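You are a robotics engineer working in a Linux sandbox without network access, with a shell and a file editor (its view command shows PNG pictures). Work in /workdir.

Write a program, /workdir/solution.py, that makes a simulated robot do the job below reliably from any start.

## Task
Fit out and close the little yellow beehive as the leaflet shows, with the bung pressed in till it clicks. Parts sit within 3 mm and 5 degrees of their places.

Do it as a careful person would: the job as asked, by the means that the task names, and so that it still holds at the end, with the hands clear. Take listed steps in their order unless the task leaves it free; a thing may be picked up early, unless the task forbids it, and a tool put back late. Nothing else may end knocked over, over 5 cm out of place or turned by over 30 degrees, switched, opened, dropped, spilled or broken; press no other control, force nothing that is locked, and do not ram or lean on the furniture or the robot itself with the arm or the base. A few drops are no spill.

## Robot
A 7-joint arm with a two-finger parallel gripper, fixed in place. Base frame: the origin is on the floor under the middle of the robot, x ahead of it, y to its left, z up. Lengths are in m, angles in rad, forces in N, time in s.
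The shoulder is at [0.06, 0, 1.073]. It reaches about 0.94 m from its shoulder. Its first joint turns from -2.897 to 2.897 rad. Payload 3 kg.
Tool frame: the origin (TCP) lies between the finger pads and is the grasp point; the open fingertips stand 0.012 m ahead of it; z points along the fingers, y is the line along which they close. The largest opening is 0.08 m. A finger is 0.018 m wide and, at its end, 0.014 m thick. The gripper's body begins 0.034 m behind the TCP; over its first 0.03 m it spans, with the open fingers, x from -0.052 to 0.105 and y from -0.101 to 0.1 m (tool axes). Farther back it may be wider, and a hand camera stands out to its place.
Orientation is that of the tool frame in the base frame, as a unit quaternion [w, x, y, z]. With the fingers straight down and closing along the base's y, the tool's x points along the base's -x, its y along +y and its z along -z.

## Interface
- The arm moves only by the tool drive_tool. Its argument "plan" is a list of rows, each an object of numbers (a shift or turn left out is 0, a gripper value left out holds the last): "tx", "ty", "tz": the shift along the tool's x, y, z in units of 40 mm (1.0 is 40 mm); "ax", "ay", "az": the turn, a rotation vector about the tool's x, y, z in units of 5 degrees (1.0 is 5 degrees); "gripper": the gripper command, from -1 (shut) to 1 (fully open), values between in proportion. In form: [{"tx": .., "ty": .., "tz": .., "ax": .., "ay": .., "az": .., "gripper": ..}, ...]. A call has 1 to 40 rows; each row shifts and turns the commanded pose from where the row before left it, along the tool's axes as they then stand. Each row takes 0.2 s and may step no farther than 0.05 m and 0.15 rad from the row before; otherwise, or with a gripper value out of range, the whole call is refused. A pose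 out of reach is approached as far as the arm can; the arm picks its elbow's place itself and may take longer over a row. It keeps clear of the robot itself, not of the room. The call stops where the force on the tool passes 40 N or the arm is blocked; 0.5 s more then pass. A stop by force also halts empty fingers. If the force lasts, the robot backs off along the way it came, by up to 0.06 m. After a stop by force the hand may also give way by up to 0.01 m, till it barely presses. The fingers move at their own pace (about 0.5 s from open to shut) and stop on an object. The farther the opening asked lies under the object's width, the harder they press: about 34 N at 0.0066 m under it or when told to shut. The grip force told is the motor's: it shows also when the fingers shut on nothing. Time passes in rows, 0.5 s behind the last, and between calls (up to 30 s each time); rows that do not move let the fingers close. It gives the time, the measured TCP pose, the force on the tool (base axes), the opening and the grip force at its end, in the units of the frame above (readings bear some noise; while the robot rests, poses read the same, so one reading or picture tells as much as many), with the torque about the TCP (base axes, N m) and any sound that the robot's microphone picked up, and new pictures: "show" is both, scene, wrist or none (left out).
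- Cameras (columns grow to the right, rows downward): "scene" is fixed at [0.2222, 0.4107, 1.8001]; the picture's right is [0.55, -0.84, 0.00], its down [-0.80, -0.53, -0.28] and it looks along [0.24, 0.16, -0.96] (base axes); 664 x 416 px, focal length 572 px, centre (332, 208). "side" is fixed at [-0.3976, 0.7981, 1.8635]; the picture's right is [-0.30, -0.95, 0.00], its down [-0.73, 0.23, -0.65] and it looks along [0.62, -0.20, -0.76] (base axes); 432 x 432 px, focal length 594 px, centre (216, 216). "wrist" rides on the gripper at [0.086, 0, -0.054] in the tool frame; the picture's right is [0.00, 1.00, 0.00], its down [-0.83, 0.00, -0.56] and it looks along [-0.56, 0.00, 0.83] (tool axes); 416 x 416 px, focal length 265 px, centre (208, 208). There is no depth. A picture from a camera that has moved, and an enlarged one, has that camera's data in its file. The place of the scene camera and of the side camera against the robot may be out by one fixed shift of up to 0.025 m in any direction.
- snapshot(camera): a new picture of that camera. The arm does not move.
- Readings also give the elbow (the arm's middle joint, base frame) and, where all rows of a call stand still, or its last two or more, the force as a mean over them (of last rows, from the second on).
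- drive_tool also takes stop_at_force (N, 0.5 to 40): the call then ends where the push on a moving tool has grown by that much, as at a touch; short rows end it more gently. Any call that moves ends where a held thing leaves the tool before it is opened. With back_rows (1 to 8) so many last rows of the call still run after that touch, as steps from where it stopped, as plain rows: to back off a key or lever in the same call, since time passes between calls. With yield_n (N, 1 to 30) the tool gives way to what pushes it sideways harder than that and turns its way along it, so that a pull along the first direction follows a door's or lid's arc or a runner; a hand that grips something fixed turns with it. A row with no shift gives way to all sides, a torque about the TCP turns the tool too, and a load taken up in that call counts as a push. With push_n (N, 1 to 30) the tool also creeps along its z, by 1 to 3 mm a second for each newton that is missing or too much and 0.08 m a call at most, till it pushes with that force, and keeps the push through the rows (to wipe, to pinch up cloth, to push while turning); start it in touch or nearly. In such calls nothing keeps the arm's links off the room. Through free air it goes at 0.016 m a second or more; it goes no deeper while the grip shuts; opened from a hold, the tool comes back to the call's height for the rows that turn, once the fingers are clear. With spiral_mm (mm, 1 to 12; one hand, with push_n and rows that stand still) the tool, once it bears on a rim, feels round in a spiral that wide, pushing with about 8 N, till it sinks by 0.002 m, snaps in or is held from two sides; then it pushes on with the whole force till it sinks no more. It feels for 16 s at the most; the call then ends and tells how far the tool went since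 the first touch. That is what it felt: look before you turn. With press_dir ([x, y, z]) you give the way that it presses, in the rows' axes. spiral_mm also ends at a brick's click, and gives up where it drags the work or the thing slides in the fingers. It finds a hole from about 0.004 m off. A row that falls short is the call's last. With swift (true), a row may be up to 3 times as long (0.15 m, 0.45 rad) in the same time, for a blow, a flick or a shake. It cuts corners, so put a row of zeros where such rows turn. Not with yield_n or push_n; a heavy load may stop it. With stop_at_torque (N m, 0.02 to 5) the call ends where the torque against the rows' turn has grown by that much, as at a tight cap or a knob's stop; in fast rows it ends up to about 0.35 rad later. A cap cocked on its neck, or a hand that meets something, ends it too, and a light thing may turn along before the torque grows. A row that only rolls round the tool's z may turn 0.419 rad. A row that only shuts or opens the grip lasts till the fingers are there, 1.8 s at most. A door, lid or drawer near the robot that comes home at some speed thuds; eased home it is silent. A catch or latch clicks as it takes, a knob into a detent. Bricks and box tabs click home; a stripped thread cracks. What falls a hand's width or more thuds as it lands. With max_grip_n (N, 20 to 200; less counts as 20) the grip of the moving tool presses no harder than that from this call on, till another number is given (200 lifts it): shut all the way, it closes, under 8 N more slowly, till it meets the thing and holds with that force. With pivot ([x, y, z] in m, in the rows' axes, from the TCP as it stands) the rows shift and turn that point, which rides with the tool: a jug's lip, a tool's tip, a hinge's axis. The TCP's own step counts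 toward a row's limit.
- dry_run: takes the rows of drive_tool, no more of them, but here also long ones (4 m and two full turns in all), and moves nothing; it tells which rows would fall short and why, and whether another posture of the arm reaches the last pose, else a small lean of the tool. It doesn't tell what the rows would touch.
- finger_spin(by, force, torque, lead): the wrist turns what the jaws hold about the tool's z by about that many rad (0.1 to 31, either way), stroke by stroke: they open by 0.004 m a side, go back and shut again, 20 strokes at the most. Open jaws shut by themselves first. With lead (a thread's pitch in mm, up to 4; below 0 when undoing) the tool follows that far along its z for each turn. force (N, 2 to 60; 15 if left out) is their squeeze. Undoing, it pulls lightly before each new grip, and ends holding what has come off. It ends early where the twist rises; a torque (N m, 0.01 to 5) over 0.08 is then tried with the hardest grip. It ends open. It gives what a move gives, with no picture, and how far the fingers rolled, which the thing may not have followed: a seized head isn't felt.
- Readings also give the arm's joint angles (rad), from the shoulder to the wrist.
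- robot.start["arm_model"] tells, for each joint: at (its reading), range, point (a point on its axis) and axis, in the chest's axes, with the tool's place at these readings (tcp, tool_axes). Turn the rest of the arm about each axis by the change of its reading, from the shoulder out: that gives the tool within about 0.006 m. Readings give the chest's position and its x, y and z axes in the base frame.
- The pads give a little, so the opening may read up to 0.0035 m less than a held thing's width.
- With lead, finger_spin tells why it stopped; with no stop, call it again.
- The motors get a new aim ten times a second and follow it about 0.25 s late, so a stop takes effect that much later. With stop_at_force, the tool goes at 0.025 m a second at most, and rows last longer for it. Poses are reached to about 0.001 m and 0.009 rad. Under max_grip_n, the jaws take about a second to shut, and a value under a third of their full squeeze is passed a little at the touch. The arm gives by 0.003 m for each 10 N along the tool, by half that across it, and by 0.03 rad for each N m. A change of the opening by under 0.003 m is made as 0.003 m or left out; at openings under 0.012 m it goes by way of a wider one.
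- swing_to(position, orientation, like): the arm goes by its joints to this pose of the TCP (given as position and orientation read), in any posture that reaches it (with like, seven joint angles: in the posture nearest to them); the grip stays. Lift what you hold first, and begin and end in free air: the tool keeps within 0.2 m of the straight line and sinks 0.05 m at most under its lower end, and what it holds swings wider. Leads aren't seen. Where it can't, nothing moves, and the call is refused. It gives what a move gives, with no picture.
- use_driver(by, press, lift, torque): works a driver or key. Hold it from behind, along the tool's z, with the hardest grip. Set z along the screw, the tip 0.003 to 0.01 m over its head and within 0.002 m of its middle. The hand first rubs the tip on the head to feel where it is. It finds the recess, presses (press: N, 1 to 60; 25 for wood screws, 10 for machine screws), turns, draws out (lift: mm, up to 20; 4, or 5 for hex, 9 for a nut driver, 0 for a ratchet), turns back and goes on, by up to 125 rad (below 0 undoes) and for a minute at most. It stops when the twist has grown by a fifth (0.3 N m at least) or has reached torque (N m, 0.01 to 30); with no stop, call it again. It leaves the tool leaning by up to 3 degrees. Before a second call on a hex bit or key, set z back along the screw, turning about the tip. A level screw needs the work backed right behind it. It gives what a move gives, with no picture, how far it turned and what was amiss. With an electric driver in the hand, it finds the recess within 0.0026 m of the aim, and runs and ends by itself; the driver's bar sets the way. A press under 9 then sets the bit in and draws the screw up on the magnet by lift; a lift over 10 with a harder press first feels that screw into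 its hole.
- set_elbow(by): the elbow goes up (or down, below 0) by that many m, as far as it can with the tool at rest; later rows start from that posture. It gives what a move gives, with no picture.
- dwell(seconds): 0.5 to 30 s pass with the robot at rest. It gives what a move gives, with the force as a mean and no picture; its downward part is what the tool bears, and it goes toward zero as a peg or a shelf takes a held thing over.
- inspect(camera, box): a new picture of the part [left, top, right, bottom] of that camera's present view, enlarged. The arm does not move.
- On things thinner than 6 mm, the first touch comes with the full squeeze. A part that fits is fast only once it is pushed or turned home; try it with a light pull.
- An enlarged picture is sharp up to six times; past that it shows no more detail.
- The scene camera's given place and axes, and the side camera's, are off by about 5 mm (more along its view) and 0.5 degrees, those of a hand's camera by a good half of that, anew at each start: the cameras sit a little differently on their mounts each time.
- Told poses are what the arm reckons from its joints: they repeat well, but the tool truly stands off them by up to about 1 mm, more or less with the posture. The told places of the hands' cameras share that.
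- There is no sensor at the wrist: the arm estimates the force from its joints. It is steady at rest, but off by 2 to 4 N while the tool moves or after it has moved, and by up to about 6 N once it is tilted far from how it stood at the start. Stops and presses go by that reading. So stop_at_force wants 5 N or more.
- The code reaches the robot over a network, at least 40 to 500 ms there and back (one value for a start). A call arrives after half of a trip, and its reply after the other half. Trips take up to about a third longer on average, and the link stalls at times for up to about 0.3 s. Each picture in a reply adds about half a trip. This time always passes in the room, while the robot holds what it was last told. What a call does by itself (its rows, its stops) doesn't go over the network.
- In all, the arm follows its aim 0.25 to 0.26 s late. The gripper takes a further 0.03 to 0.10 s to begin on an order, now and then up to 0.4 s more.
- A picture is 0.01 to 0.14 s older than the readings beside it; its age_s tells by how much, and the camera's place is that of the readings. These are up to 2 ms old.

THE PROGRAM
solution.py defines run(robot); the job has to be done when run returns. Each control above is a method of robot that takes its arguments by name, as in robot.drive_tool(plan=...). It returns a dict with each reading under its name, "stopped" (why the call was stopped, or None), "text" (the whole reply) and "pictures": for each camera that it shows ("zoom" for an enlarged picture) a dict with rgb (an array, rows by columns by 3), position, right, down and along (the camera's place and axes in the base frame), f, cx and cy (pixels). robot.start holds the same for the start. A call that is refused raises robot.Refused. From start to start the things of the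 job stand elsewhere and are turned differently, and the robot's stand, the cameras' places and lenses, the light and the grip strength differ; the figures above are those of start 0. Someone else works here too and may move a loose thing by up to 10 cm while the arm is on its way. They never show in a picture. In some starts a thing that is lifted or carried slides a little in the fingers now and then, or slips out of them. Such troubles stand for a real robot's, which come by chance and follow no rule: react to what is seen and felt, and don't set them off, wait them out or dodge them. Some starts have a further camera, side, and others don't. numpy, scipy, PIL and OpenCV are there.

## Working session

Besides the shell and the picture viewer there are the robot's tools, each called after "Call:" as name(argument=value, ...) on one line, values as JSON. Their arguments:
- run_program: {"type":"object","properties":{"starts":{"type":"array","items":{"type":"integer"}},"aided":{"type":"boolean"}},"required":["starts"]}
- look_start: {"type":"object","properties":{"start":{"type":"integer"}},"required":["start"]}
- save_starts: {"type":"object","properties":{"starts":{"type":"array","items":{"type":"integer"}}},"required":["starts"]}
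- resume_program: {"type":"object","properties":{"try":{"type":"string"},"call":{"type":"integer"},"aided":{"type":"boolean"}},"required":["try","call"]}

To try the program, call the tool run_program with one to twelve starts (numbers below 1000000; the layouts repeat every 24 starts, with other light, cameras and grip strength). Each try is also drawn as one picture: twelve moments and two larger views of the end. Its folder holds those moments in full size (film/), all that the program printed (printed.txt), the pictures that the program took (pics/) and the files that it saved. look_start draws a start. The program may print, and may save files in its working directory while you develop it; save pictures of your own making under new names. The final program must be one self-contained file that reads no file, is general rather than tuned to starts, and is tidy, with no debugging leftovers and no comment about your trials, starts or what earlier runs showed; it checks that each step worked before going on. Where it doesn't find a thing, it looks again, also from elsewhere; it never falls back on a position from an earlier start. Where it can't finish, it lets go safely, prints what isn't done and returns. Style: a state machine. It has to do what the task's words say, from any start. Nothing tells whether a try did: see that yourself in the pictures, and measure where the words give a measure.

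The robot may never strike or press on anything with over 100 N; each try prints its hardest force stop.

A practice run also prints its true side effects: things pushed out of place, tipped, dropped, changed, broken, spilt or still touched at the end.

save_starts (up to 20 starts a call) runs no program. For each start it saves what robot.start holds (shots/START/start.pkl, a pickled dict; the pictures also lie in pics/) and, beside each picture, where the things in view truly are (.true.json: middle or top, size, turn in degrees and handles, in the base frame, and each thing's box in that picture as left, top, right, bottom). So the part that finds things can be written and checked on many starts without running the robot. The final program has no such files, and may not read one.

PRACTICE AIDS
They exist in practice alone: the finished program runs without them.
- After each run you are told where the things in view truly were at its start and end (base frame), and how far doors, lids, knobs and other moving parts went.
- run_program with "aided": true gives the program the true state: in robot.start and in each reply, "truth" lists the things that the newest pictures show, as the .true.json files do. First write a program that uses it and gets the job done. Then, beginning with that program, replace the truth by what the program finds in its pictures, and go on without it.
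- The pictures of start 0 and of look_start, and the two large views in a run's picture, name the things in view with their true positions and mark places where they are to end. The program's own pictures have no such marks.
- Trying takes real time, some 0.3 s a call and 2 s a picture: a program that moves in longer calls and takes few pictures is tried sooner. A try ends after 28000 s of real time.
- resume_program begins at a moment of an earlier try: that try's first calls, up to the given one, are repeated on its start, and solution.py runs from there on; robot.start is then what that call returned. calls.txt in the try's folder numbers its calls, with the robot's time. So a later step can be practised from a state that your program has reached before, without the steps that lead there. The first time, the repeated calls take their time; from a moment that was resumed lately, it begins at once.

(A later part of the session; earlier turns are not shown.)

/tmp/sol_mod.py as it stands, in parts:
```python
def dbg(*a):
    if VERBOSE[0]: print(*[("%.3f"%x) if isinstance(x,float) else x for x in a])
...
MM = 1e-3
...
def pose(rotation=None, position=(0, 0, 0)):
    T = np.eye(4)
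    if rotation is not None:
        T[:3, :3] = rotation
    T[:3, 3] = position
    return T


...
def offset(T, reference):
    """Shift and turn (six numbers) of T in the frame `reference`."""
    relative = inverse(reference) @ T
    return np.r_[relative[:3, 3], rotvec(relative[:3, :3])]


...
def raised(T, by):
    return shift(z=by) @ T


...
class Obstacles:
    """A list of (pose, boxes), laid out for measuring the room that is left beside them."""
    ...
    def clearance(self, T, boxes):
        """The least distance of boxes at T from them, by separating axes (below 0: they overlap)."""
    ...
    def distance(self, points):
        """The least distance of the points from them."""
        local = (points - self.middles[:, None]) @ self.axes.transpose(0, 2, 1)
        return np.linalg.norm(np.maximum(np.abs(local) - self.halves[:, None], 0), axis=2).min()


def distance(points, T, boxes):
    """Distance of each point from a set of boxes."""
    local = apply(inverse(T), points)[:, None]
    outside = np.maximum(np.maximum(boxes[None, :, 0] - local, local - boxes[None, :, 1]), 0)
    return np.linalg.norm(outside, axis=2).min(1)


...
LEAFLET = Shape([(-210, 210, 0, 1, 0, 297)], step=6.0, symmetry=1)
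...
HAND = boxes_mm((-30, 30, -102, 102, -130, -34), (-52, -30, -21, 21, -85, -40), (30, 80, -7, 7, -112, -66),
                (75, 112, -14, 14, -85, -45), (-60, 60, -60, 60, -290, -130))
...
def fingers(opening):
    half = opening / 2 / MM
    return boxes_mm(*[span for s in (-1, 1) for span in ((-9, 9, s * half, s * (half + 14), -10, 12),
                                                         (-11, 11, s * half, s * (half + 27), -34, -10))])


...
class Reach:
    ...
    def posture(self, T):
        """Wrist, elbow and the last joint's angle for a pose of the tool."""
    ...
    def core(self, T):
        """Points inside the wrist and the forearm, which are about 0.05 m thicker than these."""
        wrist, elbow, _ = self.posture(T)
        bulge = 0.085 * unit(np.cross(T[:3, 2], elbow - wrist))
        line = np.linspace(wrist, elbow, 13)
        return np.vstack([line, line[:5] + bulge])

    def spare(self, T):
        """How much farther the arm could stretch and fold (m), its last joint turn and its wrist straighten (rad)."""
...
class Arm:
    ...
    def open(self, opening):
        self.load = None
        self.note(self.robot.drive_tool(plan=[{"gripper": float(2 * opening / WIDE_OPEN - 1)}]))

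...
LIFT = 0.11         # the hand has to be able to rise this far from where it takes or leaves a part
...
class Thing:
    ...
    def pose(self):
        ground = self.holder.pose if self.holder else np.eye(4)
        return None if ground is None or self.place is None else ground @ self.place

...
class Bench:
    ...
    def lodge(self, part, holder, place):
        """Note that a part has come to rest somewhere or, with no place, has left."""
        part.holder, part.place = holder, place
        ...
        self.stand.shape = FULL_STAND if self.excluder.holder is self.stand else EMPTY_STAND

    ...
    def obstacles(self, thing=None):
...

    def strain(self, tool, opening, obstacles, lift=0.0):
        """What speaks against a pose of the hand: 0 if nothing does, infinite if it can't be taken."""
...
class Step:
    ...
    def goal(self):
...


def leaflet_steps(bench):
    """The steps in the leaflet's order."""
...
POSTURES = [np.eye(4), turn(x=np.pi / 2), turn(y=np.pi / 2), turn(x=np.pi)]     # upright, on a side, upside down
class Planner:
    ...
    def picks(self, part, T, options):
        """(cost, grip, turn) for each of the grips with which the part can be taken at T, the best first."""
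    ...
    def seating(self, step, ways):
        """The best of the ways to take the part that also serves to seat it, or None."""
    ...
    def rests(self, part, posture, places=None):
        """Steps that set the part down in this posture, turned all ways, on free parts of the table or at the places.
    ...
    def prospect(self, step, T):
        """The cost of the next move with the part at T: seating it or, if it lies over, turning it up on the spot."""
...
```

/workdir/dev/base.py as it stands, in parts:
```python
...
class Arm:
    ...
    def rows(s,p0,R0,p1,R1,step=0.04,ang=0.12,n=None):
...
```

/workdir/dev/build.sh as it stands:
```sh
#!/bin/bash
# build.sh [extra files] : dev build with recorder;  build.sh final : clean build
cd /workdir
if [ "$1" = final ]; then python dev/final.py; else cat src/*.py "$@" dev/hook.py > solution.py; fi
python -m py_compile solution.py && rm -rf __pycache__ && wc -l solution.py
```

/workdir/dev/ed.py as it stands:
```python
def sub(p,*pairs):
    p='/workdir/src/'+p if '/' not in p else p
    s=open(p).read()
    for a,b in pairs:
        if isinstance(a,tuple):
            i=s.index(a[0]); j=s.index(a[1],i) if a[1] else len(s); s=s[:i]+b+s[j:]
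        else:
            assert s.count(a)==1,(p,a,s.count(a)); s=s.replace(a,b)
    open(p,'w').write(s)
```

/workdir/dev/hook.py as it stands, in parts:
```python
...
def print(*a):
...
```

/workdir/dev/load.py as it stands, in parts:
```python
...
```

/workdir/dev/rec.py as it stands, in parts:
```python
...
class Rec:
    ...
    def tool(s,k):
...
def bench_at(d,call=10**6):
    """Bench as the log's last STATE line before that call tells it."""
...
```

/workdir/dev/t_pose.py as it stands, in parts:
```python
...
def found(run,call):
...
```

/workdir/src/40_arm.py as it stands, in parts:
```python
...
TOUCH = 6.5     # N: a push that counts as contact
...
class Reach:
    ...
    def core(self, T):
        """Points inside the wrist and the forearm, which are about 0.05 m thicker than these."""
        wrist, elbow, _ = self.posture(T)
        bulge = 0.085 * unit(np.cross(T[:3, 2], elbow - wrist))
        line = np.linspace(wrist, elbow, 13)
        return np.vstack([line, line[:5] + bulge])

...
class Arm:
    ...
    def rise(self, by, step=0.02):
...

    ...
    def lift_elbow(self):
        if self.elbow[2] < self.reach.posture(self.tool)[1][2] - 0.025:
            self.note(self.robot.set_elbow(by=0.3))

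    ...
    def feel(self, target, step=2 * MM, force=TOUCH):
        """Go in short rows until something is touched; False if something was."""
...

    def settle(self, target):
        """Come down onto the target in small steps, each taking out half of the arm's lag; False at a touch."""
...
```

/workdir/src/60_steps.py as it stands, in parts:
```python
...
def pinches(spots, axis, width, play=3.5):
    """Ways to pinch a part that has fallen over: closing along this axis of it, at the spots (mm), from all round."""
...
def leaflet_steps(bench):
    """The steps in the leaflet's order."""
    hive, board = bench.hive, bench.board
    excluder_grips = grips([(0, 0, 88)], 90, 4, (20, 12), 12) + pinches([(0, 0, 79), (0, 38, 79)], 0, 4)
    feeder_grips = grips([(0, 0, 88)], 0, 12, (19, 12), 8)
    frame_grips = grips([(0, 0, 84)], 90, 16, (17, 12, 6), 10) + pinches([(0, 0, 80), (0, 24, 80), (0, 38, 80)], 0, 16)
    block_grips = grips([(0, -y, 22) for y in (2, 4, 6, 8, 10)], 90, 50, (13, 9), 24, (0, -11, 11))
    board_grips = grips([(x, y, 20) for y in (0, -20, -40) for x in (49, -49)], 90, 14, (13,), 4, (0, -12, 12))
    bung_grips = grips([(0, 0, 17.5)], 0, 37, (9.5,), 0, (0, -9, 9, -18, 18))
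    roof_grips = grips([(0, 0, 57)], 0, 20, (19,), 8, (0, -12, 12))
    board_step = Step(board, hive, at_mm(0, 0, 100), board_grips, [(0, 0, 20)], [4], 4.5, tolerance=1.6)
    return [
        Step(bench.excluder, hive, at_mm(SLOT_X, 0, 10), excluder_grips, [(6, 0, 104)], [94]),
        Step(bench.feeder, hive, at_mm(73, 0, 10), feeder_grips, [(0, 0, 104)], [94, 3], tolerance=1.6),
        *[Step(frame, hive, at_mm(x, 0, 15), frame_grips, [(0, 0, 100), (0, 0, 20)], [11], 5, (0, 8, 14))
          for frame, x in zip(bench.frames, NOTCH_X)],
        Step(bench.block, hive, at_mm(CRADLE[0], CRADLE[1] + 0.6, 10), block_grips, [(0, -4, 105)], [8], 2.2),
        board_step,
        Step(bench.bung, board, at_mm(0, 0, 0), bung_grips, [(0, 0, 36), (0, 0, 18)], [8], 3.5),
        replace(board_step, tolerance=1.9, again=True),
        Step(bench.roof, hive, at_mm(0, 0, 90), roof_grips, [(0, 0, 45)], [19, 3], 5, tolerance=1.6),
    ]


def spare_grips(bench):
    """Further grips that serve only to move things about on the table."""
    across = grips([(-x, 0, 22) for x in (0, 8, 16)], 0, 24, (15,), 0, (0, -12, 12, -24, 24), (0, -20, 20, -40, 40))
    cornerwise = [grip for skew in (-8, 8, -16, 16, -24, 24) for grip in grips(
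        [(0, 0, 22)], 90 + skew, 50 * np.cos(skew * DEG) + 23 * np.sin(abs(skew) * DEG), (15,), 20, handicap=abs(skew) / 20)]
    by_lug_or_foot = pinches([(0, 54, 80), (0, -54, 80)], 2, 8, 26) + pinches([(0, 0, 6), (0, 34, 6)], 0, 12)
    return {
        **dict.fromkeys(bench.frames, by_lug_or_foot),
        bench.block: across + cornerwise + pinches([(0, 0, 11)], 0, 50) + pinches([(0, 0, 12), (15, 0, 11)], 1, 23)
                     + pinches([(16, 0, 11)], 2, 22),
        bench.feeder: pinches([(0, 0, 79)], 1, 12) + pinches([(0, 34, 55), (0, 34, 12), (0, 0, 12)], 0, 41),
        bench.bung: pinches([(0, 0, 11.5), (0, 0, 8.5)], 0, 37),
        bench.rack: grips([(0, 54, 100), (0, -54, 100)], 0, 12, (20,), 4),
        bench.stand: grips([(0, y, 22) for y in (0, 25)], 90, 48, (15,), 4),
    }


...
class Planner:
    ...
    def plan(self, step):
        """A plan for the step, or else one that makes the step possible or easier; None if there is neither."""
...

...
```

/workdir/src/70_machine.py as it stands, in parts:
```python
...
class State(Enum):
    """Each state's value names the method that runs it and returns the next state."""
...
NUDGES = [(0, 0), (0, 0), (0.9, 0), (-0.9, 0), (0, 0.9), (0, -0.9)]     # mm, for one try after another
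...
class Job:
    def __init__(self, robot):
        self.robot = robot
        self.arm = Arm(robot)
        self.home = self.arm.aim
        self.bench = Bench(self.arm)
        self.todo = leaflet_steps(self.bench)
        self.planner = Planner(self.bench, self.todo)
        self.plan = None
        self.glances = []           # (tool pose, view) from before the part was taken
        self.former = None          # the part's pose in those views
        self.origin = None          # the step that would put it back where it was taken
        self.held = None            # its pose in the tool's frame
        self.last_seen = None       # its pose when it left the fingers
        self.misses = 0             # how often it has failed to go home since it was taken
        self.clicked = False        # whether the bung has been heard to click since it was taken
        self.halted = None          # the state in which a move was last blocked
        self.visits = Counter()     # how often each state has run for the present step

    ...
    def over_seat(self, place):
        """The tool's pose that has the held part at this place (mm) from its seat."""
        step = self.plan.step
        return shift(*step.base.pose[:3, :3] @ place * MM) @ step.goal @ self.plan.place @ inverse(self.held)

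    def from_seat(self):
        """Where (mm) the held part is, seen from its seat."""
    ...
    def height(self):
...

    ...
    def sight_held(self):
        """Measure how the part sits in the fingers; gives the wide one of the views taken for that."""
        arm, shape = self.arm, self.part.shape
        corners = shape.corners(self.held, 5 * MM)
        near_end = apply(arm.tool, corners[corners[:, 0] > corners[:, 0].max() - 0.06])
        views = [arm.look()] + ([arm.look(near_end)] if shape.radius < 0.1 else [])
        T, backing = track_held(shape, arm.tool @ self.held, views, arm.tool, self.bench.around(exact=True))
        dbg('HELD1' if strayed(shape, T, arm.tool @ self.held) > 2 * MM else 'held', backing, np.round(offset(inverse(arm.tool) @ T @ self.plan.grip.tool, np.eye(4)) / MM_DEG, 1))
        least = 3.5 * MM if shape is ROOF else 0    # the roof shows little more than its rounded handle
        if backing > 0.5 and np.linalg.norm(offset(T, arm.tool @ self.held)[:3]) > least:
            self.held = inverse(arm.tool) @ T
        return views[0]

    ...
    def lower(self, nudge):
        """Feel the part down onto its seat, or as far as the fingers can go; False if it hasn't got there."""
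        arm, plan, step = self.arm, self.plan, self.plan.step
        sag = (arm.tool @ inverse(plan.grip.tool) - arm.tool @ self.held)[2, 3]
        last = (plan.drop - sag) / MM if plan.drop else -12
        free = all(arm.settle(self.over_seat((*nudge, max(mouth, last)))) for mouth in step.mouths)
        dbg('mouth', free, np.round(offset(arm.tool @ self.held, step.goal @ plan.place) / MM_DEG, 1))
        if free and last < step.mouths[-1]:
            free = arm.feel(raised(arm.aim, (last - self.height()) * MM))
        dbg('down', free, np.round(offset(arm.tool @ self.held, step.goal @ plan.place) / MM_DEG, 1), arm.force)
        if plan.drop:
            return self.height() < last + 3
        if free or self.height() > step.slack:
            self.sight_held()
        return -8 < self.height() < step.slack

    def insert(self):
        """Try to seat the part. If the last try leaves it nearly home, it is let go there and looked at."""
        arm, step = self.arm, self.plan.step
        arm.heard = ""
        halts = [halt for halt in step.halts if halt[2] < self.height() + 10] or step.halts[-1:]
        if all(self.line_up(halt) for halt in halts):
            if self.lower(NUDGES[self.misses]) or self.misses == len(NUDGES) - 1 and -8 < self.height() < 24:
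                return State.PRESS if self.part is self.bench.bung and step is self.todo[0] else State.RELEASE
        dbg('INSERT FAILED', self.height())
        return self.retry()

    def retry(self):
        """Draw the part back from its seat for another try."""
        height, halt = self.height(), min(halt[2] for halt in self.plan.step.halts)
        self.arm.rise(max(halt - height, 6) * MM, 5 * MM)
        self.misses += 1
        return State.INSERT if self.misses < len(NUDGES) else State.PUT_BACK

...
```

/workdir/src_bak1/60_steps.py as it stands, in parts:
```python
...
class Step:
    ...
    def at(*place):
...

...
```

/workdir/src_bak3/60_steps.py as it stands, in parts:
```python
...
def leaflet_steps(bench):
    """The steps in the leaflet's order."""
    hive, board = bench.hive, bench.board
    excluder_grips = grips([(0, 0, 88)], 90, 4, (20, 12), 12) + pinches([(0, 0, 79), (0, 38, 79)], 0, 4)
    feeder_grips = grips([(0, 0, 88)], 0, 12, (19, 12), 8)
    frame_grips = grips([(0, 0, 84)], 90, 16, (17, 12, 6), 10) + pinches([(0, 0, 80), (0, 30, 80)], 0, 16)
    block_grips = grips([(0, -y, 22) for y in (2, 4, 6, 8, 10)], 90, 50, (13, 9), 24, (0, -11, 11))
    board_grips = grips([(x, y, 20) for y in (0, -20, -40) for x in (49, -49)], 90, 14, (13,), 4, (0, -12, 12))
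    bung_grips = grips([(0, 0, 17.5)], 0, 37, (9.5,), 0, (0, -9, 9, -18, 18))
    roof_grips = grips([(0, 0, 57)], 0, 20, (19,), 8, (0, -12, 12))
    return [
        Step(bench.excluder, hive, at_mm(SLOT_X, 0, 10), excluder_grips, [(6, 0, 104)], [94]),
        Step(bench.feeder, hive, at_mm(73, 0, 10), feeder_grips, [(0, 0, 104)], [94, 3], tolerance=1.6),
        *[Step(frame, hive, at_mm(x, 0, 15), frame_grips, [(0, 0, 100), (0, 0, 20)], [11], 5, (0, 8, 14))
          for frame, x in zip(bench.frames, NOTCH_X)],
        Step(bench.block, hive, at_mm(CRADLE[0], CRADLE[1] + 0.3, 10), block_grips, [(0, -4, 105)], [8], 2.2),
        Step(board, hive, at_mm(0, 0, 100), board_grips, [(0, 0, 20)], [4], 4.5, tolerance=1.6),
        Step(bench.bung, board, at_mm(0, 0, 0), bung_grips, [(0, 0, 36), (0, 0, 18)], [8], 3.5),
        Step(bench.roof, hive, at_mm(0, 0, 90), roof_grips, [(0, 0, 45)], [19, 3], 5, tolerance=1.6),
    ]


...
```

View /tmp/a.png

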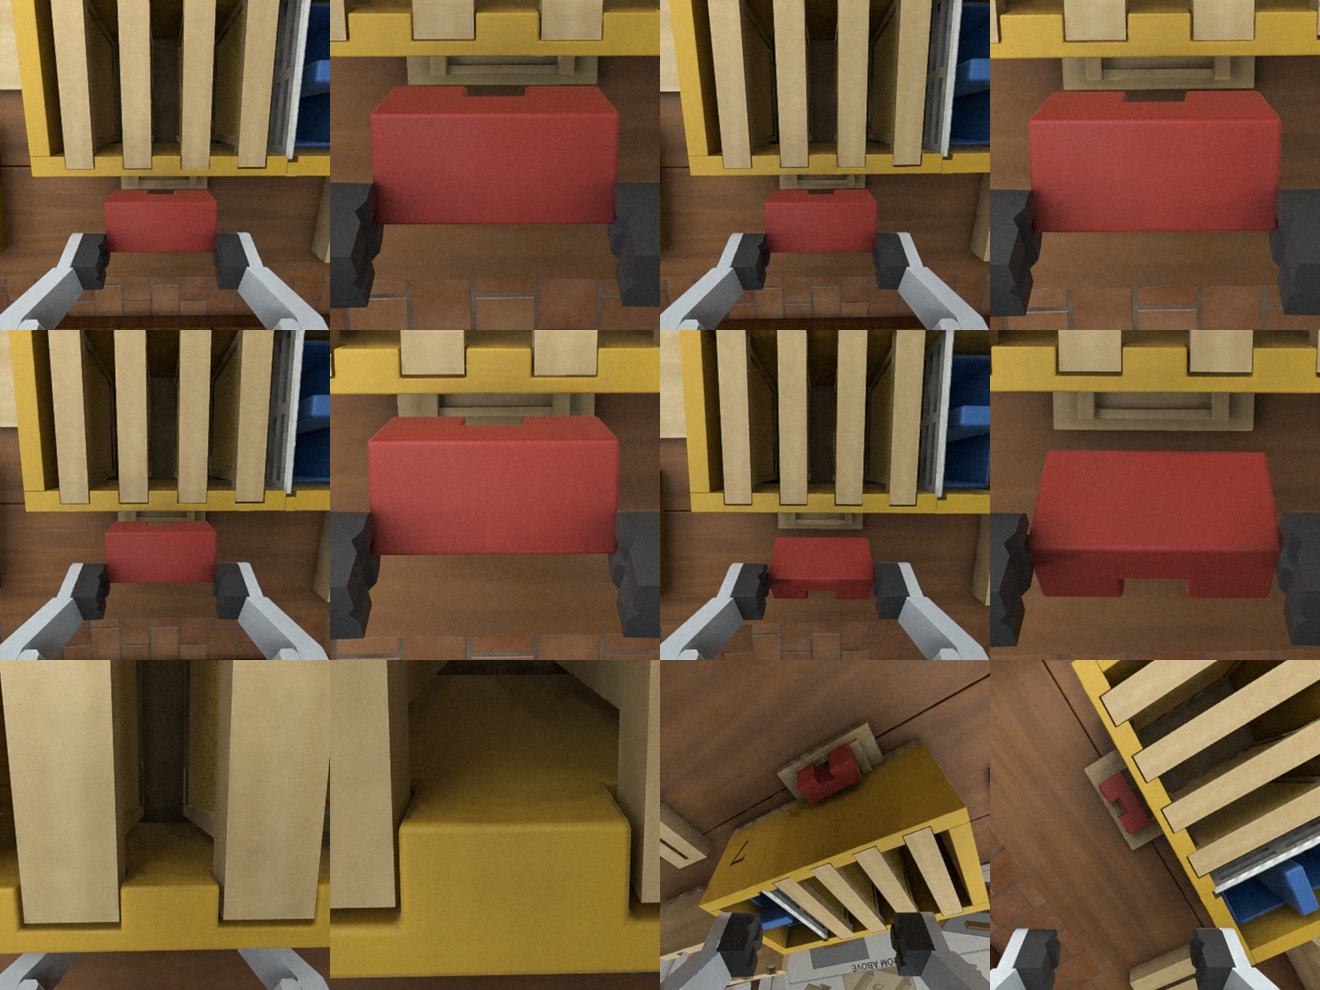

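```bash
cd /workdir/dev; ./rng 040_start96 40 96 150 | grep -v "STATE\|cand"; echo; ./rng 040_start101 310 560 150 | grep -v "STATE\|cand\|travel\|follow hive\|== INSERT\|STOP"
```

```text
[42] shut 4.300 [ 0.25 0.14 0.12 -0.13 0.18 0.02] [-0.8 -0.3 0.5]
[49] held 0.896 [ 0.1 0 0.1 -0.1 0.1 0 ]
[49] follow hive body 0.958 [-0.2 0.1 0.4 0.1 0 0 ] seen 0.603
[54] mouth True [ 0.2 0 94. 0.1 -0.2 -0.1]
[55] down False [ 0.2 0.4 23.5 0.1 -0.2 -0.1] [ 0 1.6 -0.9]
[57] HELD1 0.896 [ 0.4 0.1 -2.8 0 0.1 0 ]
[57] INSERT FAILED 26.344
[61] held 0.975 [ 0.4 0 -2.8 -0.1 0.3 0 ]
[61] follow hive body 0.961 [ 0.1 -0.4 -0.2 0 0 -0.1] seen 0.566
[66] mouth True [ 0.5 0.3 93.7 0.2 -0.2 0 ]
[67] down False [ 0.2 0.4 30. 0.2 -0.2 0 ] [-0.5 0.8 0.6]
[69] held 0.928 [ 0.5 0 -2.3 -0.2 0.2 0 ]
[69] INSERT FAILED 29.615
[73] held 0.965 [ 0.6 0 -2.1 -0.2 0.3 0 ]
[73] follow hive body 0.962 [ 0.2 -0.3 0 0. 0 -0.2] seen 0.569
[78] mouth True [ 1. 0.2 94.3 0.2 -0.2 0.2]
[79] down False [ 1.2 0.5 21.1 0.2 -0.1 0 ] [-1.3 4.1 -1. ]
[81] held 0.955 [ 0.5 -0.2 -2.4 -0.3 0.4 0 ]
[81] INSERT FAILED 21.290
[85] held 0.987 [-0.6 0 -1.3 -0.2 0.3 0.1]
[85] follow hive body 0.944 [ 0.2 -0.5 0.3 0 0 -0.3] seen 0.574
[94] mouth True [ 0.1 0.1 93.8 0 -0.2 -0.1]
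[96] down False [-0.1 -0.6 0.3 -0.3 -0.4 -0.1] [-1.2 0.5 0.8]


[315] == CHOOSE entrance block
[315] == MAKE_ROOM entrance block
[315] CLEARING! frame holder [-515. 4. 19. 0 0 -0.]
[315] == GLANCE frame holder
[320] == CHOOSE frame holder
[320] plan 0.798 [ 0.8 -54. 93.1] tilt -8 entry [ 0 0. 0 0. 0 -0.] drop 0.000
[322] find entrance block False 0.560
[322] find bung False 0.560
[324] follow frame holder 0.863 [-0.1 -0.2 0.1 0 0. 0 ] seen 0.685
[326] follow frame holder 0.821 [-0.1 0.3 0 0 0. 0 ] seen 0.563
[337] shut 12.000 [-0.21 0.03 0.04 0.13 -0.07 -0.29] [ 0.3 -2.1 -0.1]
[343] held 0.937 [ 0 -0.1 -0.2 0.1 -0.6 -0.1]
[343] adjust crown board 0.000 [ 0 0 0 0 0 -0.]
[352] mouth True [ 0 1. 10. 0.4 -0.3 0.3]
[353] down False [-0.2 0.7 1.3 0.3 -0.2 0.3] [ 1. -2. -2.2]
[357] adjust crown board 0.676 [-0.5 -0.1 0.4 0 0. -0.1]
[357] follow crown board 0.884 [-0.5 -0.1 0.4 0 0. -0.1] seen 0.249
[357] CHECK frame holder 0.958 [ 0.7 0 -0.1 0 0 0.4] rival 0.949 [ 0.6 -1.4 0.8 -0.4 -0.2 0.2]
[357] == GLANCE entrance block
[364] == CHOOSE entrance block
[364] plan 6.773 [-1.7 -3.8 21.9] tilt 44 entry [ 0 0 0 0. 0 0.] drop 0.000 STAGING [225. 50. 0 0. 0 45.] lean 0.000
[367] find bung False 0.560
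[369] follow entrance block 1.000 [ 0.5 -0.3 0 0 0 0.4] seen 1.000
[371] follow entrance block 1.000 [0 0.1 0 0. 0 0.1] seen 1.000
[378] shut 54.100 [-0.19 -0.22 0.35 0.17 0.22 0.02] [ 1.3 2.4 -0.1]
[382] SLIPPED [283. 89. 47.]
[382] == SLIPPED entrance block
[383] == RECOVER entrance block
[391] HUNT entrance block [[[0.7694, -0.01188, -0.63865, 0.83274], [0.50326, 0.62701, 0.59463, -0.18187], [0.39338, -0.77892, 0.4884, 0.78611]], [[-0.
[398] singly 0.936 [0.8626510188417529, 0.8923928209084294, 0.9738437612512664]
[398] FOUND! 0.936 0.899 [ 238.8 127.6 12.3 -33. -107.4 108.1] middle [ 0.8626 -0.1316 0.7515] lean 89.459
[398] == CHOOSE entrance block
[398] plan 4.814 [19.3 7.3 11. ] tilt -24 entry [0 0 0 0 0 0.] drop 0.000 STAGING [311. 14. 12. 69. -69. -69.] lean 90.000
[400] find excluder holder False 0.560
[400] find bung False 0.560
[402] follow entrance block 1.000 [-0.5 0 0.2 0 0.1 0 ] seen 1.000
[404] follow entrance block 1.000 [-0.7 0.1 -0.2 0 0 0 ] seen 1.000
[412] shut 22.000 [-0.08 0.29 0.02 0.09 -0.07 0.14] [ 0.3 0 -1. ]
[418] HELD1 0.825 [-2.1 -0.1 0.2 0.1 0 0.1]
[427] mouth True [-0.2 9.7 0.1 0.2 -0.1 0.1]
[428] down False [-0.2 0.9 -0.7 0.2 -0.2 -0.1] [ 2. 0 -0.4]
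[430] == RECOVER entrance block
[438] HUNT entrance block [[[-1.0, 0.0, -0.00079, 0.75851], [-0.00079, -0.0, 1.0, -0.21028], [0.0, 1.0, 0.0, 0.75134]], [[-1.0, -0.00166, 0.00193, 0.7
[445] singly 0.905 [0.8679103131810049, 0.7599689833983145, 0.9482224720788293]
[445] FOUND! 0.905 0.758 [311.3 11. 12.4 69.8 -69.8 -68.7] middle [ 0.755 -0.1993 0.7516] lean 90.674
[445] == CHOOSE entrance block
[445] plan 5.618 [ 0 7.6 13.5] tilt -19 entry [ 0 0. 0 0. 0 0.] drop 0.000 STAGING [250. 50. 0 0. 0 45.] lean 30.000
[447] find excluder holder False 0.560
[449] follow entrance block 0.990 [ 0.2 0 -0.5 0 0.2 0 ] seen 1.000
[451] follow entrance block 1.000 [ 0.2 -0.1 -0.1 0 0.3 0 ] seen 1.000
[458] shut 50.000 [-0.1 0.11 -0.53 0.08 0.03 0.34] [ 0.4 -2.7 1.2]
[464] held 0.868 [-0.4 0.2 -0.1 -0.3 0.1 -0.1]
[470] mouth True [-0.1 4.7 8.6 -0.3 0 -0.1]
[471] down False [-0.1 0 0.6 -0.2 0 0 ] [ 0.7 -0.4 -1.8]
[473] == RECOVER entrance block
[482] HUNT entrance block [[[0.70766, 0.70655, 0.0, 0.79446], [-0.70655, 0.70766, 0.0, -0.14925], [0.0, 0.0, 1.0, 0.73934]], [[0.70701, 0.61365, 0.351
[489] singly 0.951 [0.9522592512867118, 0.9812711848272488, 0.9304484958996246]
[489] FOUND! 0.951 0.871 [ 254.5 45.9 0.1 0.5 0.4 -135.2] middle [ 0.7899 -0.1534 0.7504] lean 0.365
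[489] == CHOOSE entrance block
[489] plan 2.309 [0 -5.2 23.9] tilt 32 entry [ 0 0 0 0. 0 0.] drop 0.000
[491] find hive body False 0.560
[491] find bung False 0.560
[493] follow entrance block 1.000 [0.1 0 0.1 0 0. 0.2] seen 1.000
[495] follow entrance block 1.000 [ 0.2 -0.2 0.1 0 0 -0.1] seen 1.000
[503] shut 49.200 [ 0.02 -0.08 0.45 -0.38 0.05 0.09] [ 1.6 0.4 -0.4]
[510] held 0.932 [ 0.1 0.2 -0.6 0.2 -0.1 0 ]
[511] mouth False [ 0.5 0.6 29.6 0.2 0 0 ]
[511] down False [ 0.5 0.6 29.6 0.2 0 0 ] [-0.1 0.1 -1.8]
[513] held 0.882 [ 0.1 0.2 -0.8 0.3 -0.1 0 ]
[513] INSERT FAILED 29.681
[517] held 0.920 [ 0.2 0 -0.5 0.6 -0.2 0.1]
[518] mouth False [-0.6 0.6 23.3 0 -0.1 0 ]
[518] down False [-0.6 0.6 23.3 0 -0.1 0 ] [-2.5 1.4 -0.7]
[520] held 0.000 [ 0.2 0 -0.5 0.6 -0.2 0.1]
[520] INSERT FAILED 23.280
[524] held 0.826 [-0.3 0.2 -0.4 0.5 -0.2 0 ]
[525] mouth False [ 1.7 0.3 38.7 -0.1 -0.3 -0.1]
[525] down False [ 1.7 0.3 38.7 -0.1 -0.3 -0.1] [-0.6 0.7 -0.9]
[527] held 0.808 [-0.3 0.2 -0.6 0.6 -0.2 0 ]
[527] INSERT FAILED 38.802
[531] held 0.873 [-0.2 0.3 -0.4 0.6 -0.2 0 ]
[532] mouth False [-1.4 0.6 23.1 -0.1 0 0. ]
[532] down False [-1.4 0.6 23.1 -0.1 0 0. ] [-2.2 0.8 -0.9]
[534] held 0.000 [-0.2 0.3 -0.4 0.6 -0.2 0 ]
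[534] INSERT FAILED 23.135
[538] held 0.927 [ 0.1 0.2 -0.2 0.5 -0.2 0 ]
[539] mouth False [-1.2 0.7 26.5 -0.1 -0.1 -0.3]
[539] down False [-1.2 0.7 26.5 -0.1 -0.1 -0.3] [-2.8 0.3 -1.8]
[541] held 0.846 [ 0.1 0.2 -0.5 0.5 -0.2 0 ]
[541] INSERT FAILED 26.775
[545] held 0.911 [ 0.1 0.4 -0.3 0.4 -0.2 0 ]
[554] mouth True [ 0.9 -0.8 8.1 -0.1 -0.1 0.1]
[555] down False [ 0.1 -0.9 -0.4 -0.1 -0.2 0 ] [ 0.5 0.8 -1.2]
[560] CHECK entrance block 0.919 [-0.3 -1.2 0 0 0 0 ] rival 0.919 [0 -1.7 0.5 -0.7 -0.3 -0.2]
[560] == GLANCE frame holder
```

```bash
cd /workdir/dev; cat > fails.py <<'EOF'
import sys,glob,re
for p in sys.argv[1:]:
  for f in sorted(glob.glob('/workdir/runs/%s*/log.txt'%p)):
    part=None; out={}; last=None
    for l in open(f):
        m=re.match(r'\[\d+\] == \w+ (.*)',l)
        if m: part=m[1]
        m=re.match(r'\[\d+\] mouth (\w+)',l)
        if m: mouth=m[1][0]
        m=re.match(r'\[\d+\] down (\w+) \[([^\]]*)\]',l)
        if m: last=mouth+m[1][0]+'(%s)'%','.join(m[2].split()[:3])
        if 'INSERT FAILED' in l: out.setdefault(part,[]).append(last or 'lineup'); last=None
        if '== INSERT' in l: last=None
    if out: print(f.split('/')[-2],out)
EOF
python fails.py 03 040 | cut -c1-330
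```

```text
032_start37 {'roof': ['FF(0.5,-1.,9.2)']}
032_start38 {'comb frame 3': ['lineup']}
032_start39 {'feeder': ['FF(-0.2,0.3,15.3)', 'FF(-0.2,0.4,15.2)', 'FF(1.7,0.4,15.1)', 'FF(-1.3,-0.,15.1)', 'FF(0.5,1.3,15.)', 'FF(-1.5,0.1,18.2)', 'FF(0.3,-0.6,17.4)', 'FF(-0.8,-0.6,17.8)', 'FF(1.4,0.7,17.8)', 'FF(0.3,-0.8,17.4)', 'FF(0.2,0.7,17.3)', 'FF(0.2,-6.2,95.3)', 'FF(0.2,-6.3,95.6)']}
033_start2 {'queen excluder': ['TF(0.1,0.8,38.5)']}
033_start38 {'queen excluder': ['TF(-0.1,-0.2,44.5)', 'TF(0.,0.2,13.4)']}
034_start11 {'queen excluder': ['TF(0.3,-1.,89.3)', 'TF(0.2,0.1,55.7)', 'TF(-1.3,-0.7,93.9)'], 'entrance block': ['TF(0.4,0.3,5.5)']}
034_start4 {'entrance block': ['TF(-0.5,0.3,6.3)', 'TF(-0.4,0.2,6.5)']}
034_start6 {'queen excluder': ['TF(-0.6,0.3,85.1)']}
035_start10 {'entrance block': ['TF(0.,-0.3,3.2)', 'TF(-0.2,-0.4,3.3)', 'TF(0.6,-0.6,6.4)', 'TF(-1.2,-1.2,6.3)']}
035_start53 {'queen excluder': ['TF(-0.5,-0.3,45.9)'], 'entrance block': ['TF(-0.7,-0.1,6.5)']}
036_start59 {'feeder': ['TF(2.2,2.8,13.5)', 'TF(0.6,1.3,13.3)', 'TF(2.2,2.4,12.9)', 'TF(0.9,0.5,12.8)']}
036_start60 {'queen excluder': ['TF(0.9,-0.,86.4)', 'TF(-0.6,0.3,86.3)', 'TF(1.2,0.,83.5)'], 'entrance block': ['TF(-0.6,0.6,5.7)']}
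039_start78 {'bung': ['TF(0.2,-0.3,4.8)']}
039_start82 {'comb frame 2': ['lineup']}
040_start101 {'entrance block': ['FF(0.5,0.6,29.6)', 'FF(-0.6,0.6,23.3)', 'FF(1.7,0.3,38.7)', 'FF(-1.4,0.6,23.1)', 'FF(-1.2,0.7,26.5)']}
040_start96 {'queen excluder': ['TF(0.2,0.4,23.5)', 'TF(0.2,0.4,30.)', 'TF(1.2,0.5,21.1)']}
040_start97 {'entrance block': ['FF(-1.8,0.5,25.2)', 'TF(2.6,-1.9,10.)', 'FF(0.5,0.5,48.6)', 'FF(-1.,-4.,57.3)', 'TF(-0.1,-0.4,4.5)']}
```

```bash
cd /workdir/dev; cp -r ../src ../src_bak5; cat > /tmp/x.py <<'EOF'
from rec import *
import sys
for d in ('040_start97','040_start100','035_start10','036_start62'):
    b=bench_at(d,1e6); steps=leaflet_steps(b); st=steps[6]
    for t in (b.board,b.roof,b.bung): t.place=None
    for s in steps[:6]: b.lodge(s.part,s.base,s.seat)
    obs=b.obstacles(b.block); leaf=Obstacles([(b.leaflet.pose,LEAFLET.hull)]); rows=[]
    for g in st.grips:
        if not np.allclose(g.entry,g.tool): continue
        T=st.goal@g.tool; c=b.strain(T,g.loose,obs,LIFT); w,e,s=b.arm.reach.posture(T)
        if np.isfinite(c): rows.append((c+g.cost,c,np.degrees(np.arccos(-T[2,2])),*g.tool[1:3,3]/MM,obs.clearance(T,HAND)/MM,b.arm.reach.spare(T)[0]/MM,leaf.distance(e[None])/MM))
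    print(d); print(np.round(sorted(rows)[:7],1))
EOF
PYTHONPATH=.:$PYTHONPATH python /tmp/x.py; cat > /tmp/y.py <<'EOF'
import glob,re,collections,numpy as np
out=collections.defaultdict(list)
for f in sorted(glob.glob('/workdir/runs/03[3-9]*/log.txt')+glob.glob('/workdir/runs/04*/log.txt')):
    first=False
    for l in open(f):
        m=re.match(r'\[\d+\] == (\w+) (.*)',l)
        if m: part=re.sub(r' \d','',m[2]); first=m[1]=='INSERT'
        m=re.match(r'\[\d+\] (held|HELD1) (\S+)',l)
        if m and first: out[part].append(float(m[2])); first=False
for k,v in out.items(): print(k,len(v),np.round(sorted(v)[:8],2))
EOF
python /tmp/y.py
```

```text
040_start97
[[  2.3   1.2  19.9 -10.1  27.4   5.9  25.3 141. ]
 [  2.4   1.2  19.9 -12.1  27.4   6.4  23.3 137.6]
 [  2.6   2.4  23.9  -6.4  23.6   5.3  13.  116.2]
 [  2.6   2.3  23.9  -8.4  23.6   6.3  11.  111.9]
 [  2.9   1.9  19.9  -8.1  27.4   3.9  27.3 144.2]
 [  2.9   2.   23.9  -8.4  27.6   7.3  11.4 114.7]
 [  2.9   1.9  23.9 -10.4  27.6   9.3   9.4 110.1]]
040_start100
[[  2.4   1.3  20.  -10.1  27.4   5.9  23.7 138.3]
 [  2.5   1.3  20.  -12.1  27.4   6.4  21.7 134.8]
 [  2.8   2.6  24.   -6.4  23.6   5.3  11.4 112.8]
 [  2.9   2.6  24.   -8.4  23.6   6.3   9.4 108.2]
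 [  2.9   2.   20.   -8.1  27.4   3.9  25.7 141.6]
 [  3.1   2.7  20.   -8.1  23.4   2.4  25.3 139. ]
 [  3.1   2.2  24.   -8.4  27.6   7.3   9.8 111.1]]
035_start10
[[  2.3   1.3  19.9 -10.1  27.4   5.9  24.9 141.9]
 [  2.4   1.2  19.9 -12.1  27.4   6.4  22.9 138.5]
 [  2.7   2.5  23.9  -6.4  23.6   5.3  12.5 116.9]
 [  2.7   2.4  23.9  -8.4  23.6   6.3  10.5 112.4]
 [  2.9   2.   19.9  -8.1  27.4   3.9  26.9 145.2]
 [  3.    2.1  23.9  -8.4  27.6   7.3  10.9 115.3]
 [  3.    1.9  23.9 -10.4  27.6   9.3   9.  110.7]]
036_start62
[[  2.4   1.3  20.1 -10.1  27.4   5.9  23.9 139.7]
 [  2.5   1.3  20.1 -12.1  27.4   6.4  21.9 136.2]
 [  2.8   2.6  24.1  -6.4  23.6   5.3  11.5 114.2]
 [  2.8   2.5  24.1  -8.4  23.6   6.3   9.5 109.7]
 [  2.9   2.   20.1  -8.1  27.4   3.9  25.8 143. ]
 [  3.1   2.7  20.1  -8.1  23.4   2.4  25.4 140.4]
 [  3.1   2.2  24.1  -8.4  27.6   7.3   9.9 112.5]]
queen excluder 52 [0.74 0.74 0.81 0.86 0.86 0.87 0.87 0.87]
feeder 41 [0.22 0.22 0.23 0.53 0.66 0.78 0.78 0.84]
comb frame 142 [0.48 0.5  0.57 0.62 0.64 0.64 0.65 0.65]
entrance block 68 [0.18 0.32 0.44 0.5  0.67 0.74 0.78 0.81]
crown board 34 [0.68 0.68 0.74 0.76 0.76 0.78 0.8  0.81]
bung 32 [0.51 0.51 0.52 0.55 0.55 0.56 0.57 0.59]
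roof 29 [0.51 0.57 0.63 0.65 0.65 0.66 0.67 0.68]
frame holder 13 [0.8  0.82 0.82 0.83 0.86 0.86 0.86 0.86]
excluder holder 5 [0.9  0.96 0.96 0.98 0.99]
```

```bash
cd /workdir/dev; cat > /tmp/x.py <<'EOF'
from ed import sub
sub('/workdir/src/70_machine.py',
('''        free = all(arm.settle(self.over_seat((*nudge, max(mouth, last)))) for mouth in step.mouths)
''','''        free = arm.feel(self.over_seat((*step.halts[-1][:2], max(step.mouths[0], last) + 6)), 3 * MM)
        free = free and all(arm.settle(self.over_seat((*nudge, max(mouth, last)))) for mouth in step.mouths)
'''),
('''        dbg('down', free,''','''        if not free and step.slack + 4 < self.height() < step.mouths[0] - 20:      # well in, and rubbing
            dbg('RUBBING!', self.height())
            free = arm.feel(raised(arm.aim, (last - self.height()) * MM), force=2 * TOUCH)
        dbg('down', free,'''),
('''        """Try to seat the part. If the last try leaves it nearly home, it is let go there and looked at."""''',
 '''        """Try to seat the part. If the last try leaves it nearly home, it is let go there and looked at."""'''),
('''            if self.lower(NUDGES[self.misses]) or self.misses == len(NUDGES) - 1 and -8 < self.height() < 24:
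''','''            if self.misses and not self.tracked and step is not self.origin:
                return State.PUT_BACK
            last_try = self.misses == len(NUDGES) - 1 or step.base is self.bench.table
            if self.lower(NUDGES[self.misses]) or last_try and -8 < self.height() < 24:
'''),
('''        height, halt = self.height(), min(halt[2] for halt in self.plan.step.halts)
        self.arm.rise(max(halt - height, 6) * MM, 5 * MM)
''','''        step = self.plan.step
        self.arm.rise((max(step.mouths[0] - self.height(), 0) + 6) * MM, 5 * MM)
        self.arm.feel(self.over_seat((*step.halts[-1][:2], self.height())))
'''),
('''        if backing > 0.5 and np.linalg.norm''','''        self.tracked = backing > 0.45
        if self.tracked and np.linalg.norm'''),
('''        self.last_seen = None       # its pose when''','''        self.tracked = False        # whether the last pictures of it bore that out
        self.last_seen = None       # its pose when'''),
)
sub('/workdir/src/40_arm.py',
('''        """Points inside the wrist and the forearm, which are about 0.05 m thicker than these."""''','''        """Points inside the wrist, the forearm and the elbow, which are about 0.05 m thicker than these."""'''),
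('''np.vstack([line, line[:5] + bulge])''','''np.vstack([line, line[:5] + bulge, elbow - [0, 0, 0.035]])'''),
('''[1][2] - 0.025:''','''[1][2] - 0.015:'''))
sub('/workdir/src/60_steps.py',
('CRADLE[1] + 0.6','CRADLE[1] + 0.3'),
('''        bench.block: across + cornerwise + pinches([(0, 0, 11)], 0, 50) + pinches([(0, 0, 12), (15, 0, 11)], 1, 23)
                     + pinches([(16, 0, 11)], 2, 22),''','''        bench.block: across + cornerwise + pinches([(0, 0, 11), (0, 7, 5), (0, 7, 17)], 0, 50)
                     + pinches([(0, 0, 12), (15, 0, 11)], 1, 23) + pinches([(16, 0, 11)], 2, 22),'''))
EOF
PYTHONPATH=.:$PYTHONPATH python /tmp/x.py; ./build.sh; cat t_chain.py; PYTHONPATH=.:$PYTHONPATH python t_chain.py 040_start97:420
```

```text
2361 solution.py
from t_pose import *
for a in sys.argv[1:]: chain(*a.split(':')); sys.stdout.flush()
== 040_start97 420 entrance block lean 99
no plan; picks 3 2 s
shove [31.  1. -0.] 1 s
no plan; picks 3 2 s
shove [31.  1. -0.] 1 s
no plan; picks 3 2 s
shove [31.  1. -0.] 1 s
no plan; picks 2 2 s
shove [31.  1. -0.] 1 s
no plan; picks 5 2 s
shove [31.  1. -0.] 1 s
no plan; picks 7 3 s
shove [31.  1. -0.] 1 s
```

```bash
cd /workdir/dev; cat t_pose.py
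```

```text
# t_pose.py RUN CALL : plan for the part in the last FOUND pose before that call
from rec import *
import sys,time
def found(run,call):
    b=bench_at(run,call); txt=Rec(run).txt
    m=[x for x in re.finditer(r'\[(\d+)\] FOUND! \S+ \S+ \[([^\]]*)\]',txt) if int(x[1])<=call][-1]
    name=[x for x in re.finditer(r'\[(\d+)\] == RECOVER (.*)',txt) if int(x[1])<=call][-1][2]
    T=nudged(b.hive.pose,b.hive.pose,np.array(m[2].split(),float)*MM_DEG)
    steps=leaflet_steps(b); step=[s for s in steps if s.part.name==name][0]
    T=nearest_turn(step.part.shape.alike(T),b.hive.pose)
    b.lodge(step.part,b.table,inverse(b.table.pose)@T)
    return b,Planner(b,steps),step
def tell(b,p,step):
    t=time.time(); pl=p.plan(step)
    if not pl: print('no plan; picks',len(p.picks(step.part,step.part.pose,p.handles[step.part])),round(time.time()-t),'s'); return
    tool=step.part.pose@pl.pick@pl.grip.entry
    print('cost %.1f'%pl.cost,'grip',np.round(pl.grip.tool[:3,3]/MM),'w',pl.grip.width,'z',np.round(tool[:3,2],2),'aside' if pl.step.aside else 'direct',pl.step.base.name,np.round(offset(pl.step.goal@pl.place,pl.step.base.pose)/MM_DEG),'z',np.round((pl.step.goal@pl.place@pl.grip.tool)[:3,2],2),round(time.time()-t),'s')
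    return pl
if __name__=='__main__':
    for a in sys.argv[1:]:
        run,call=a.split(':'); tell(*found(run,int(call)))
def tshove(b,p,step):
    t=time.time(); s=p.shove(step.part)
    print('shove',s and (np.round(offset(s[0],b.hive.pose)[:3]/MM),np.round(s[0][:3,2],2),np.round((s[1]-s[0])[:3,3]@b.hive.pose[:3,:3]/MM)),round(time.time()-t),'s')
    if s: step.part.pose=s[2]; tell(b,p,step)
def chain(run,k,most=6):
    b,p,step=found(run,int(k)); print('==',run,k,step.part.name,'lean',round(lean_of(step.part.pose)/DEG))
    for _ in range(most):
        pl=tell(b,p,step)
        if pl and pl.step is step: return
        if pl:
            if pl.step.base is not b.table: return
            b.lodge(step.part,pl.step.base,pl.step.seat); continue
        t=time.time(); s=p.shove(step.part)
        if s: print('shove',np.round((s[1]-s[0])[:3,3]@b.hive.pose[:3,:3]/MM),round(time.time()-t),'s'); step.part.pose=s[2]; continue
        c=p.clearing(step)
        if not c: print('STUCK',round(time.time()-t),'s'); return
        print('clear',c.part.name,np.round(offset(c.goal,c.part.pose)/MM_DEG),round(time.time()-t),'s'); b.lodge(c.part,c.base,c.seat)
```

```bash
cd /workdir/dev; cat > /tmp/x.py <<'EOF'
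from t_pose import *
b,p,step=found('040_start97',420); part=step.part
ways=p.picks(part,part.pose,p.handles[part])
for c,g,s in ways: print(round(c,1),np.round(g.tool[:3,3]/MM),g.width,np.round((part.pose@s@g.entry)[:3,2]@b.hive.pose[:3,:3],2))
n=0
for P in POSTURES[:3]:
  rs=list(p.rests(part,P)); ms=[m for m in (p.seating(r,ways) for r in rs) if m]
  print(len(rs),len(ms),[ (round(m.cost,1),round(p.prospect(step,m.step.goal),1)) for m in ms[:10]])
EOF
PYTHONPATH=.:$PYTHONPATH python /tmp/x.py
```

```text
4.5 [ 0. 14.  1.] 0.05 [-0.    0.35 -0.93]
4.6 [ 0. 10.  3.] 0.05 [-0.    0.35 -0.93]
6.8 [0. 7. 5.] 0.05 [-0.    0.35 -0.93]
62 0 []
114 0 []
216 0 []
```

```bash
cd /workdir/dev; cat > /tmp/x.py <<'EOF'
from t_pose import *
b,p,step=found('040_start97',420); part=step.part
ways=p.picks(part,part.pose,p.handles[part]); obs=b.obstacles(part)
g=ways[0][1]
for r in list(p.rests(part,POSTURES[1]))[::7]:
    T=r.goal@g.tool
    print(np.round(offset(r.goal,b.hive.pose)[:3]/MM),np.round(T[:3,2],2),round(obs.clearance(T,HAND),3),round(obs.clearance(T,fingers(g.loose)),3),np.round(b.arm.reach.spare(T),2),round(obs.distance(b.arm.reach.core(T)),3))
for t in b.things: print(t.name,np.round(offset(t.pose,b.hive.pose)[:3]/MM))
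EOF
PYTHONPATH=.:$PYTHONPATH python /tmp/x.py
```

```text
[ 77. -99.  12.] [ 0.35  0.35 -0.87] -0.032 0.011 [0.15 0.33 0.75 0.14] 0.049
[  84. -103.   12.] [ 0.5   0.   -0.87] -0.059 -0.013 [0.12 0.37 1.95 0.46] 0.059
[288. -85.  12.] [ 0.35 -0.35 -0.87] -0.021 0.011 [-0.    0.49  2.61  1.58] 0.032
[  10. -143.   12.] [ 0.   -0.5  -0.87] 0.004 0.011 [-0.04  0.54  2.79  1.83] 0.005
[  27. -146.   12.] [-0.35 -0.35 -0.87] 0.023 0.011 [-0.08  0.58  2.06  1.99] 0.025
[  44. -143.   12.] [-0.5  -0.   -0.87] 0.004 0.011 [-0.04  0.53  1.33  1.82] 0.003
[-159. -136.   12.] [-0.35  0.35 -0.87] -0.002 0.011 [-0.01  0.49  0.9   1.51] 0.024
[-106. -128.   12.] [-0.    0.5  -0.87] -0.054 0.004 [0.08 0.4  0.36 0.57] 0.1
[  1. 100.  12.] [ 0.35  0.35 -0.87] -0.024 0.011 [ 0.34  0.12  0.48 -0.3 ] 0.021
[ 51. 104.  12.] [-0.35 -0.35 -0.87] -0.029 0.011 [0.17 0.33 2.03 1.3 ] 0.135
[252. -49.  12.] [ 0.35  0.35 -0.87] -0.029 0.011 [0.15 0.33 1.32 0.18] 0.026
[259. -52.  12.] [ 0.5   0.   -0.87] -0.06 -0.008 [0.11 0.38 2.17 0.62] 0.07
[102. -74.  12.] [ 0.35  0.35 -0.87] -0.054 -0.011 [0.17 0.31 0.88 0.1 ] 0.049
[-141.  -94.   12.] [ 0.   -0.5  -0.87] -0.046 -0.008 [0.01 0.49 2.82 1.57] 0.055
[-159.  -61.   12.] [-0.35  0.35 -0.87] -0.002 0.011 [0.06 0.43 1.08 1.15] 0.116
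[294. -52.  12.] [-0.    0.5  -0.87] -0.057 -0.007 [ 0.13  0.35 -0.23  0.23] 0.075
[302. -24.  12.] [ 0.35  0.35 -0.87] -0.043 -0.006 [0.15 0.33 1.47 0.2 ] 0.021
hive body [-0.  0.  0.]
leaflet [  6. 146.   0.]
queen excluder [45. -1. 10.]
comb frame 1 [-79.  -1.  15.]
comb frame 2 [-45.   0.  15.]
comb frame 3 [-11.   0.  15.]
comb frame 4 [22.  0. 15.]
frame holder [237.  55.   0.]
roof [-324.  -89.   -0.]
crown board [-264.   66.    0.]
excluder holder [ 169. -116.   -0.]
feeder [73. -0. 10.]
entrance block [-30. -90.  26.]
bung [370. -46.  -0.]
```

```bash
cd /workdir/dev; cat t_plan.py; time PYTHONPATH=.:$PYTHONPATH timeout 560 python t_plan.py 5 30 2>&1 | tail -40 | cut -c1-220
```

```text
from data import *
class R: pass
LEAF={0:0,2:0,4:0,5:-45,7:0,9:0,11:0,25:0,27:85,30:9,32:0,34:50}
VERBOSE[0]=False
def mk(n):
    r=R(); r.start=pickle.load(open(f'/workdir/shots/{n}/start.pkl','rb')); b=Bench(Arm(r)); T=truth(n)
    b.table.pose=T['mating hive body']
    for th,k in((b.hive,'mating hive body'),(b.rack,'frame holder'),(b.stand,'excluder holder'),(b.feeder,'bee feeder'),(b.block,'entrance block'),(b.board,'crown board'),(b.bung,'feed hole bung'),(b.roof,'hive roof')): th.pose=T[k]
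    b.leaflet.pose=b.hive.pose@shift(LEAF[n]*MM,.142)@LEAFLET_LEAN
    b.note_extent()
    return b
def desc(p):
    T=p.step.part.pose@p.pick@p.grip.tool
    s='%s %d'%(p.step.part.name.split()[-1][:4],round(np.arcsin(T[2,0])/DEG))+(' drop%d'%(p.drop*1000) if p.drop else '')
    s+='' if np.allclose(p.grip.entry,p.grip.tool) else ' a%d s%d'%(np.linalg.norm((p.grip.entry-p.grip.tool)[:3,3])*1000,round(wrap(yaw_of(p.grip.entry)-yaw_of(p.grip.tool))/DEG))
    if p.step.aside: s+=' TO w%d %s y%d lean%d/%d'%(p.grip.width*1000,np.round(p.step.seat[:2,3]/MM),yaw_of(p.step.seat)/DEG,lean_of(p.step.seat)/DEG,angle_between(p.place,nearest_turn(p.step.part.shape.alike(np.eye(4)),p.place))/DEG)
    return s+'(%.1f)'%p.cost
def solve(b,P,st):
    out=[]
    for k in range(4):
        p=P.plan(st)
        if not p:
            c=P.clearing(st)
            if not c: out.append(st.part.name+' NONE'); break
            out.append('CLEAR by %d '%(np.linalg.norm((c.goal-c.part.pose)[:3,3])*1000)+desc(P.plan(c))); b.lodge(c.part,c.base,c.seat); continue
        out.append(desc(p))
        if p.step is st: break
        st.part.holder=b.table; st.part.pose=p.step.goal
    return out
if __name__=='__main__':
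  for n in [int(a) for a in sys.argv[1:]] or sorted(RUNS):
    b=mk(n); out=[];t=time.time(); steps=leaflet_steps(b); P=Planner(b,steps); home=b.rack.place
    for i,st in enumerate(steps):
      if not(i<6 and len(sys.argv)>1): out+=solve(b,P,st)
      b.lodge(st.part,st.base,st.seat); b.lodge(b.rack,b.table,home)
    print(n,'|'.join(out),round(time.time()-t,1),flush=True)
5 CLEAR by 514 hold -8 TO w12 [-0.  0.] y4 lean0/0(0.8)|bloc 44 TO w55 [225.  50.] y45 lean0/0(6.8)|bloc 32(2.5)|boar 12 a11 s0(2.0)|bung 0(0.4)|boar 4(0.0)|roof 8(0.4) 20.4
30 CLEAR by 532 hold -8 TO w12 [-0.  0.] y-3 lean0/0(0.7)|bloc 48 TO w54 [225.  50.] y89 lean0/0(5.3)|bloc 28(2.0)|boar 12(0.2)|bung 0(0.4)|boar 4(0.1)|roof 8(0.5) 22.1
real	0m43.128s
user	0m43.214s
sys	0m0.062s
```

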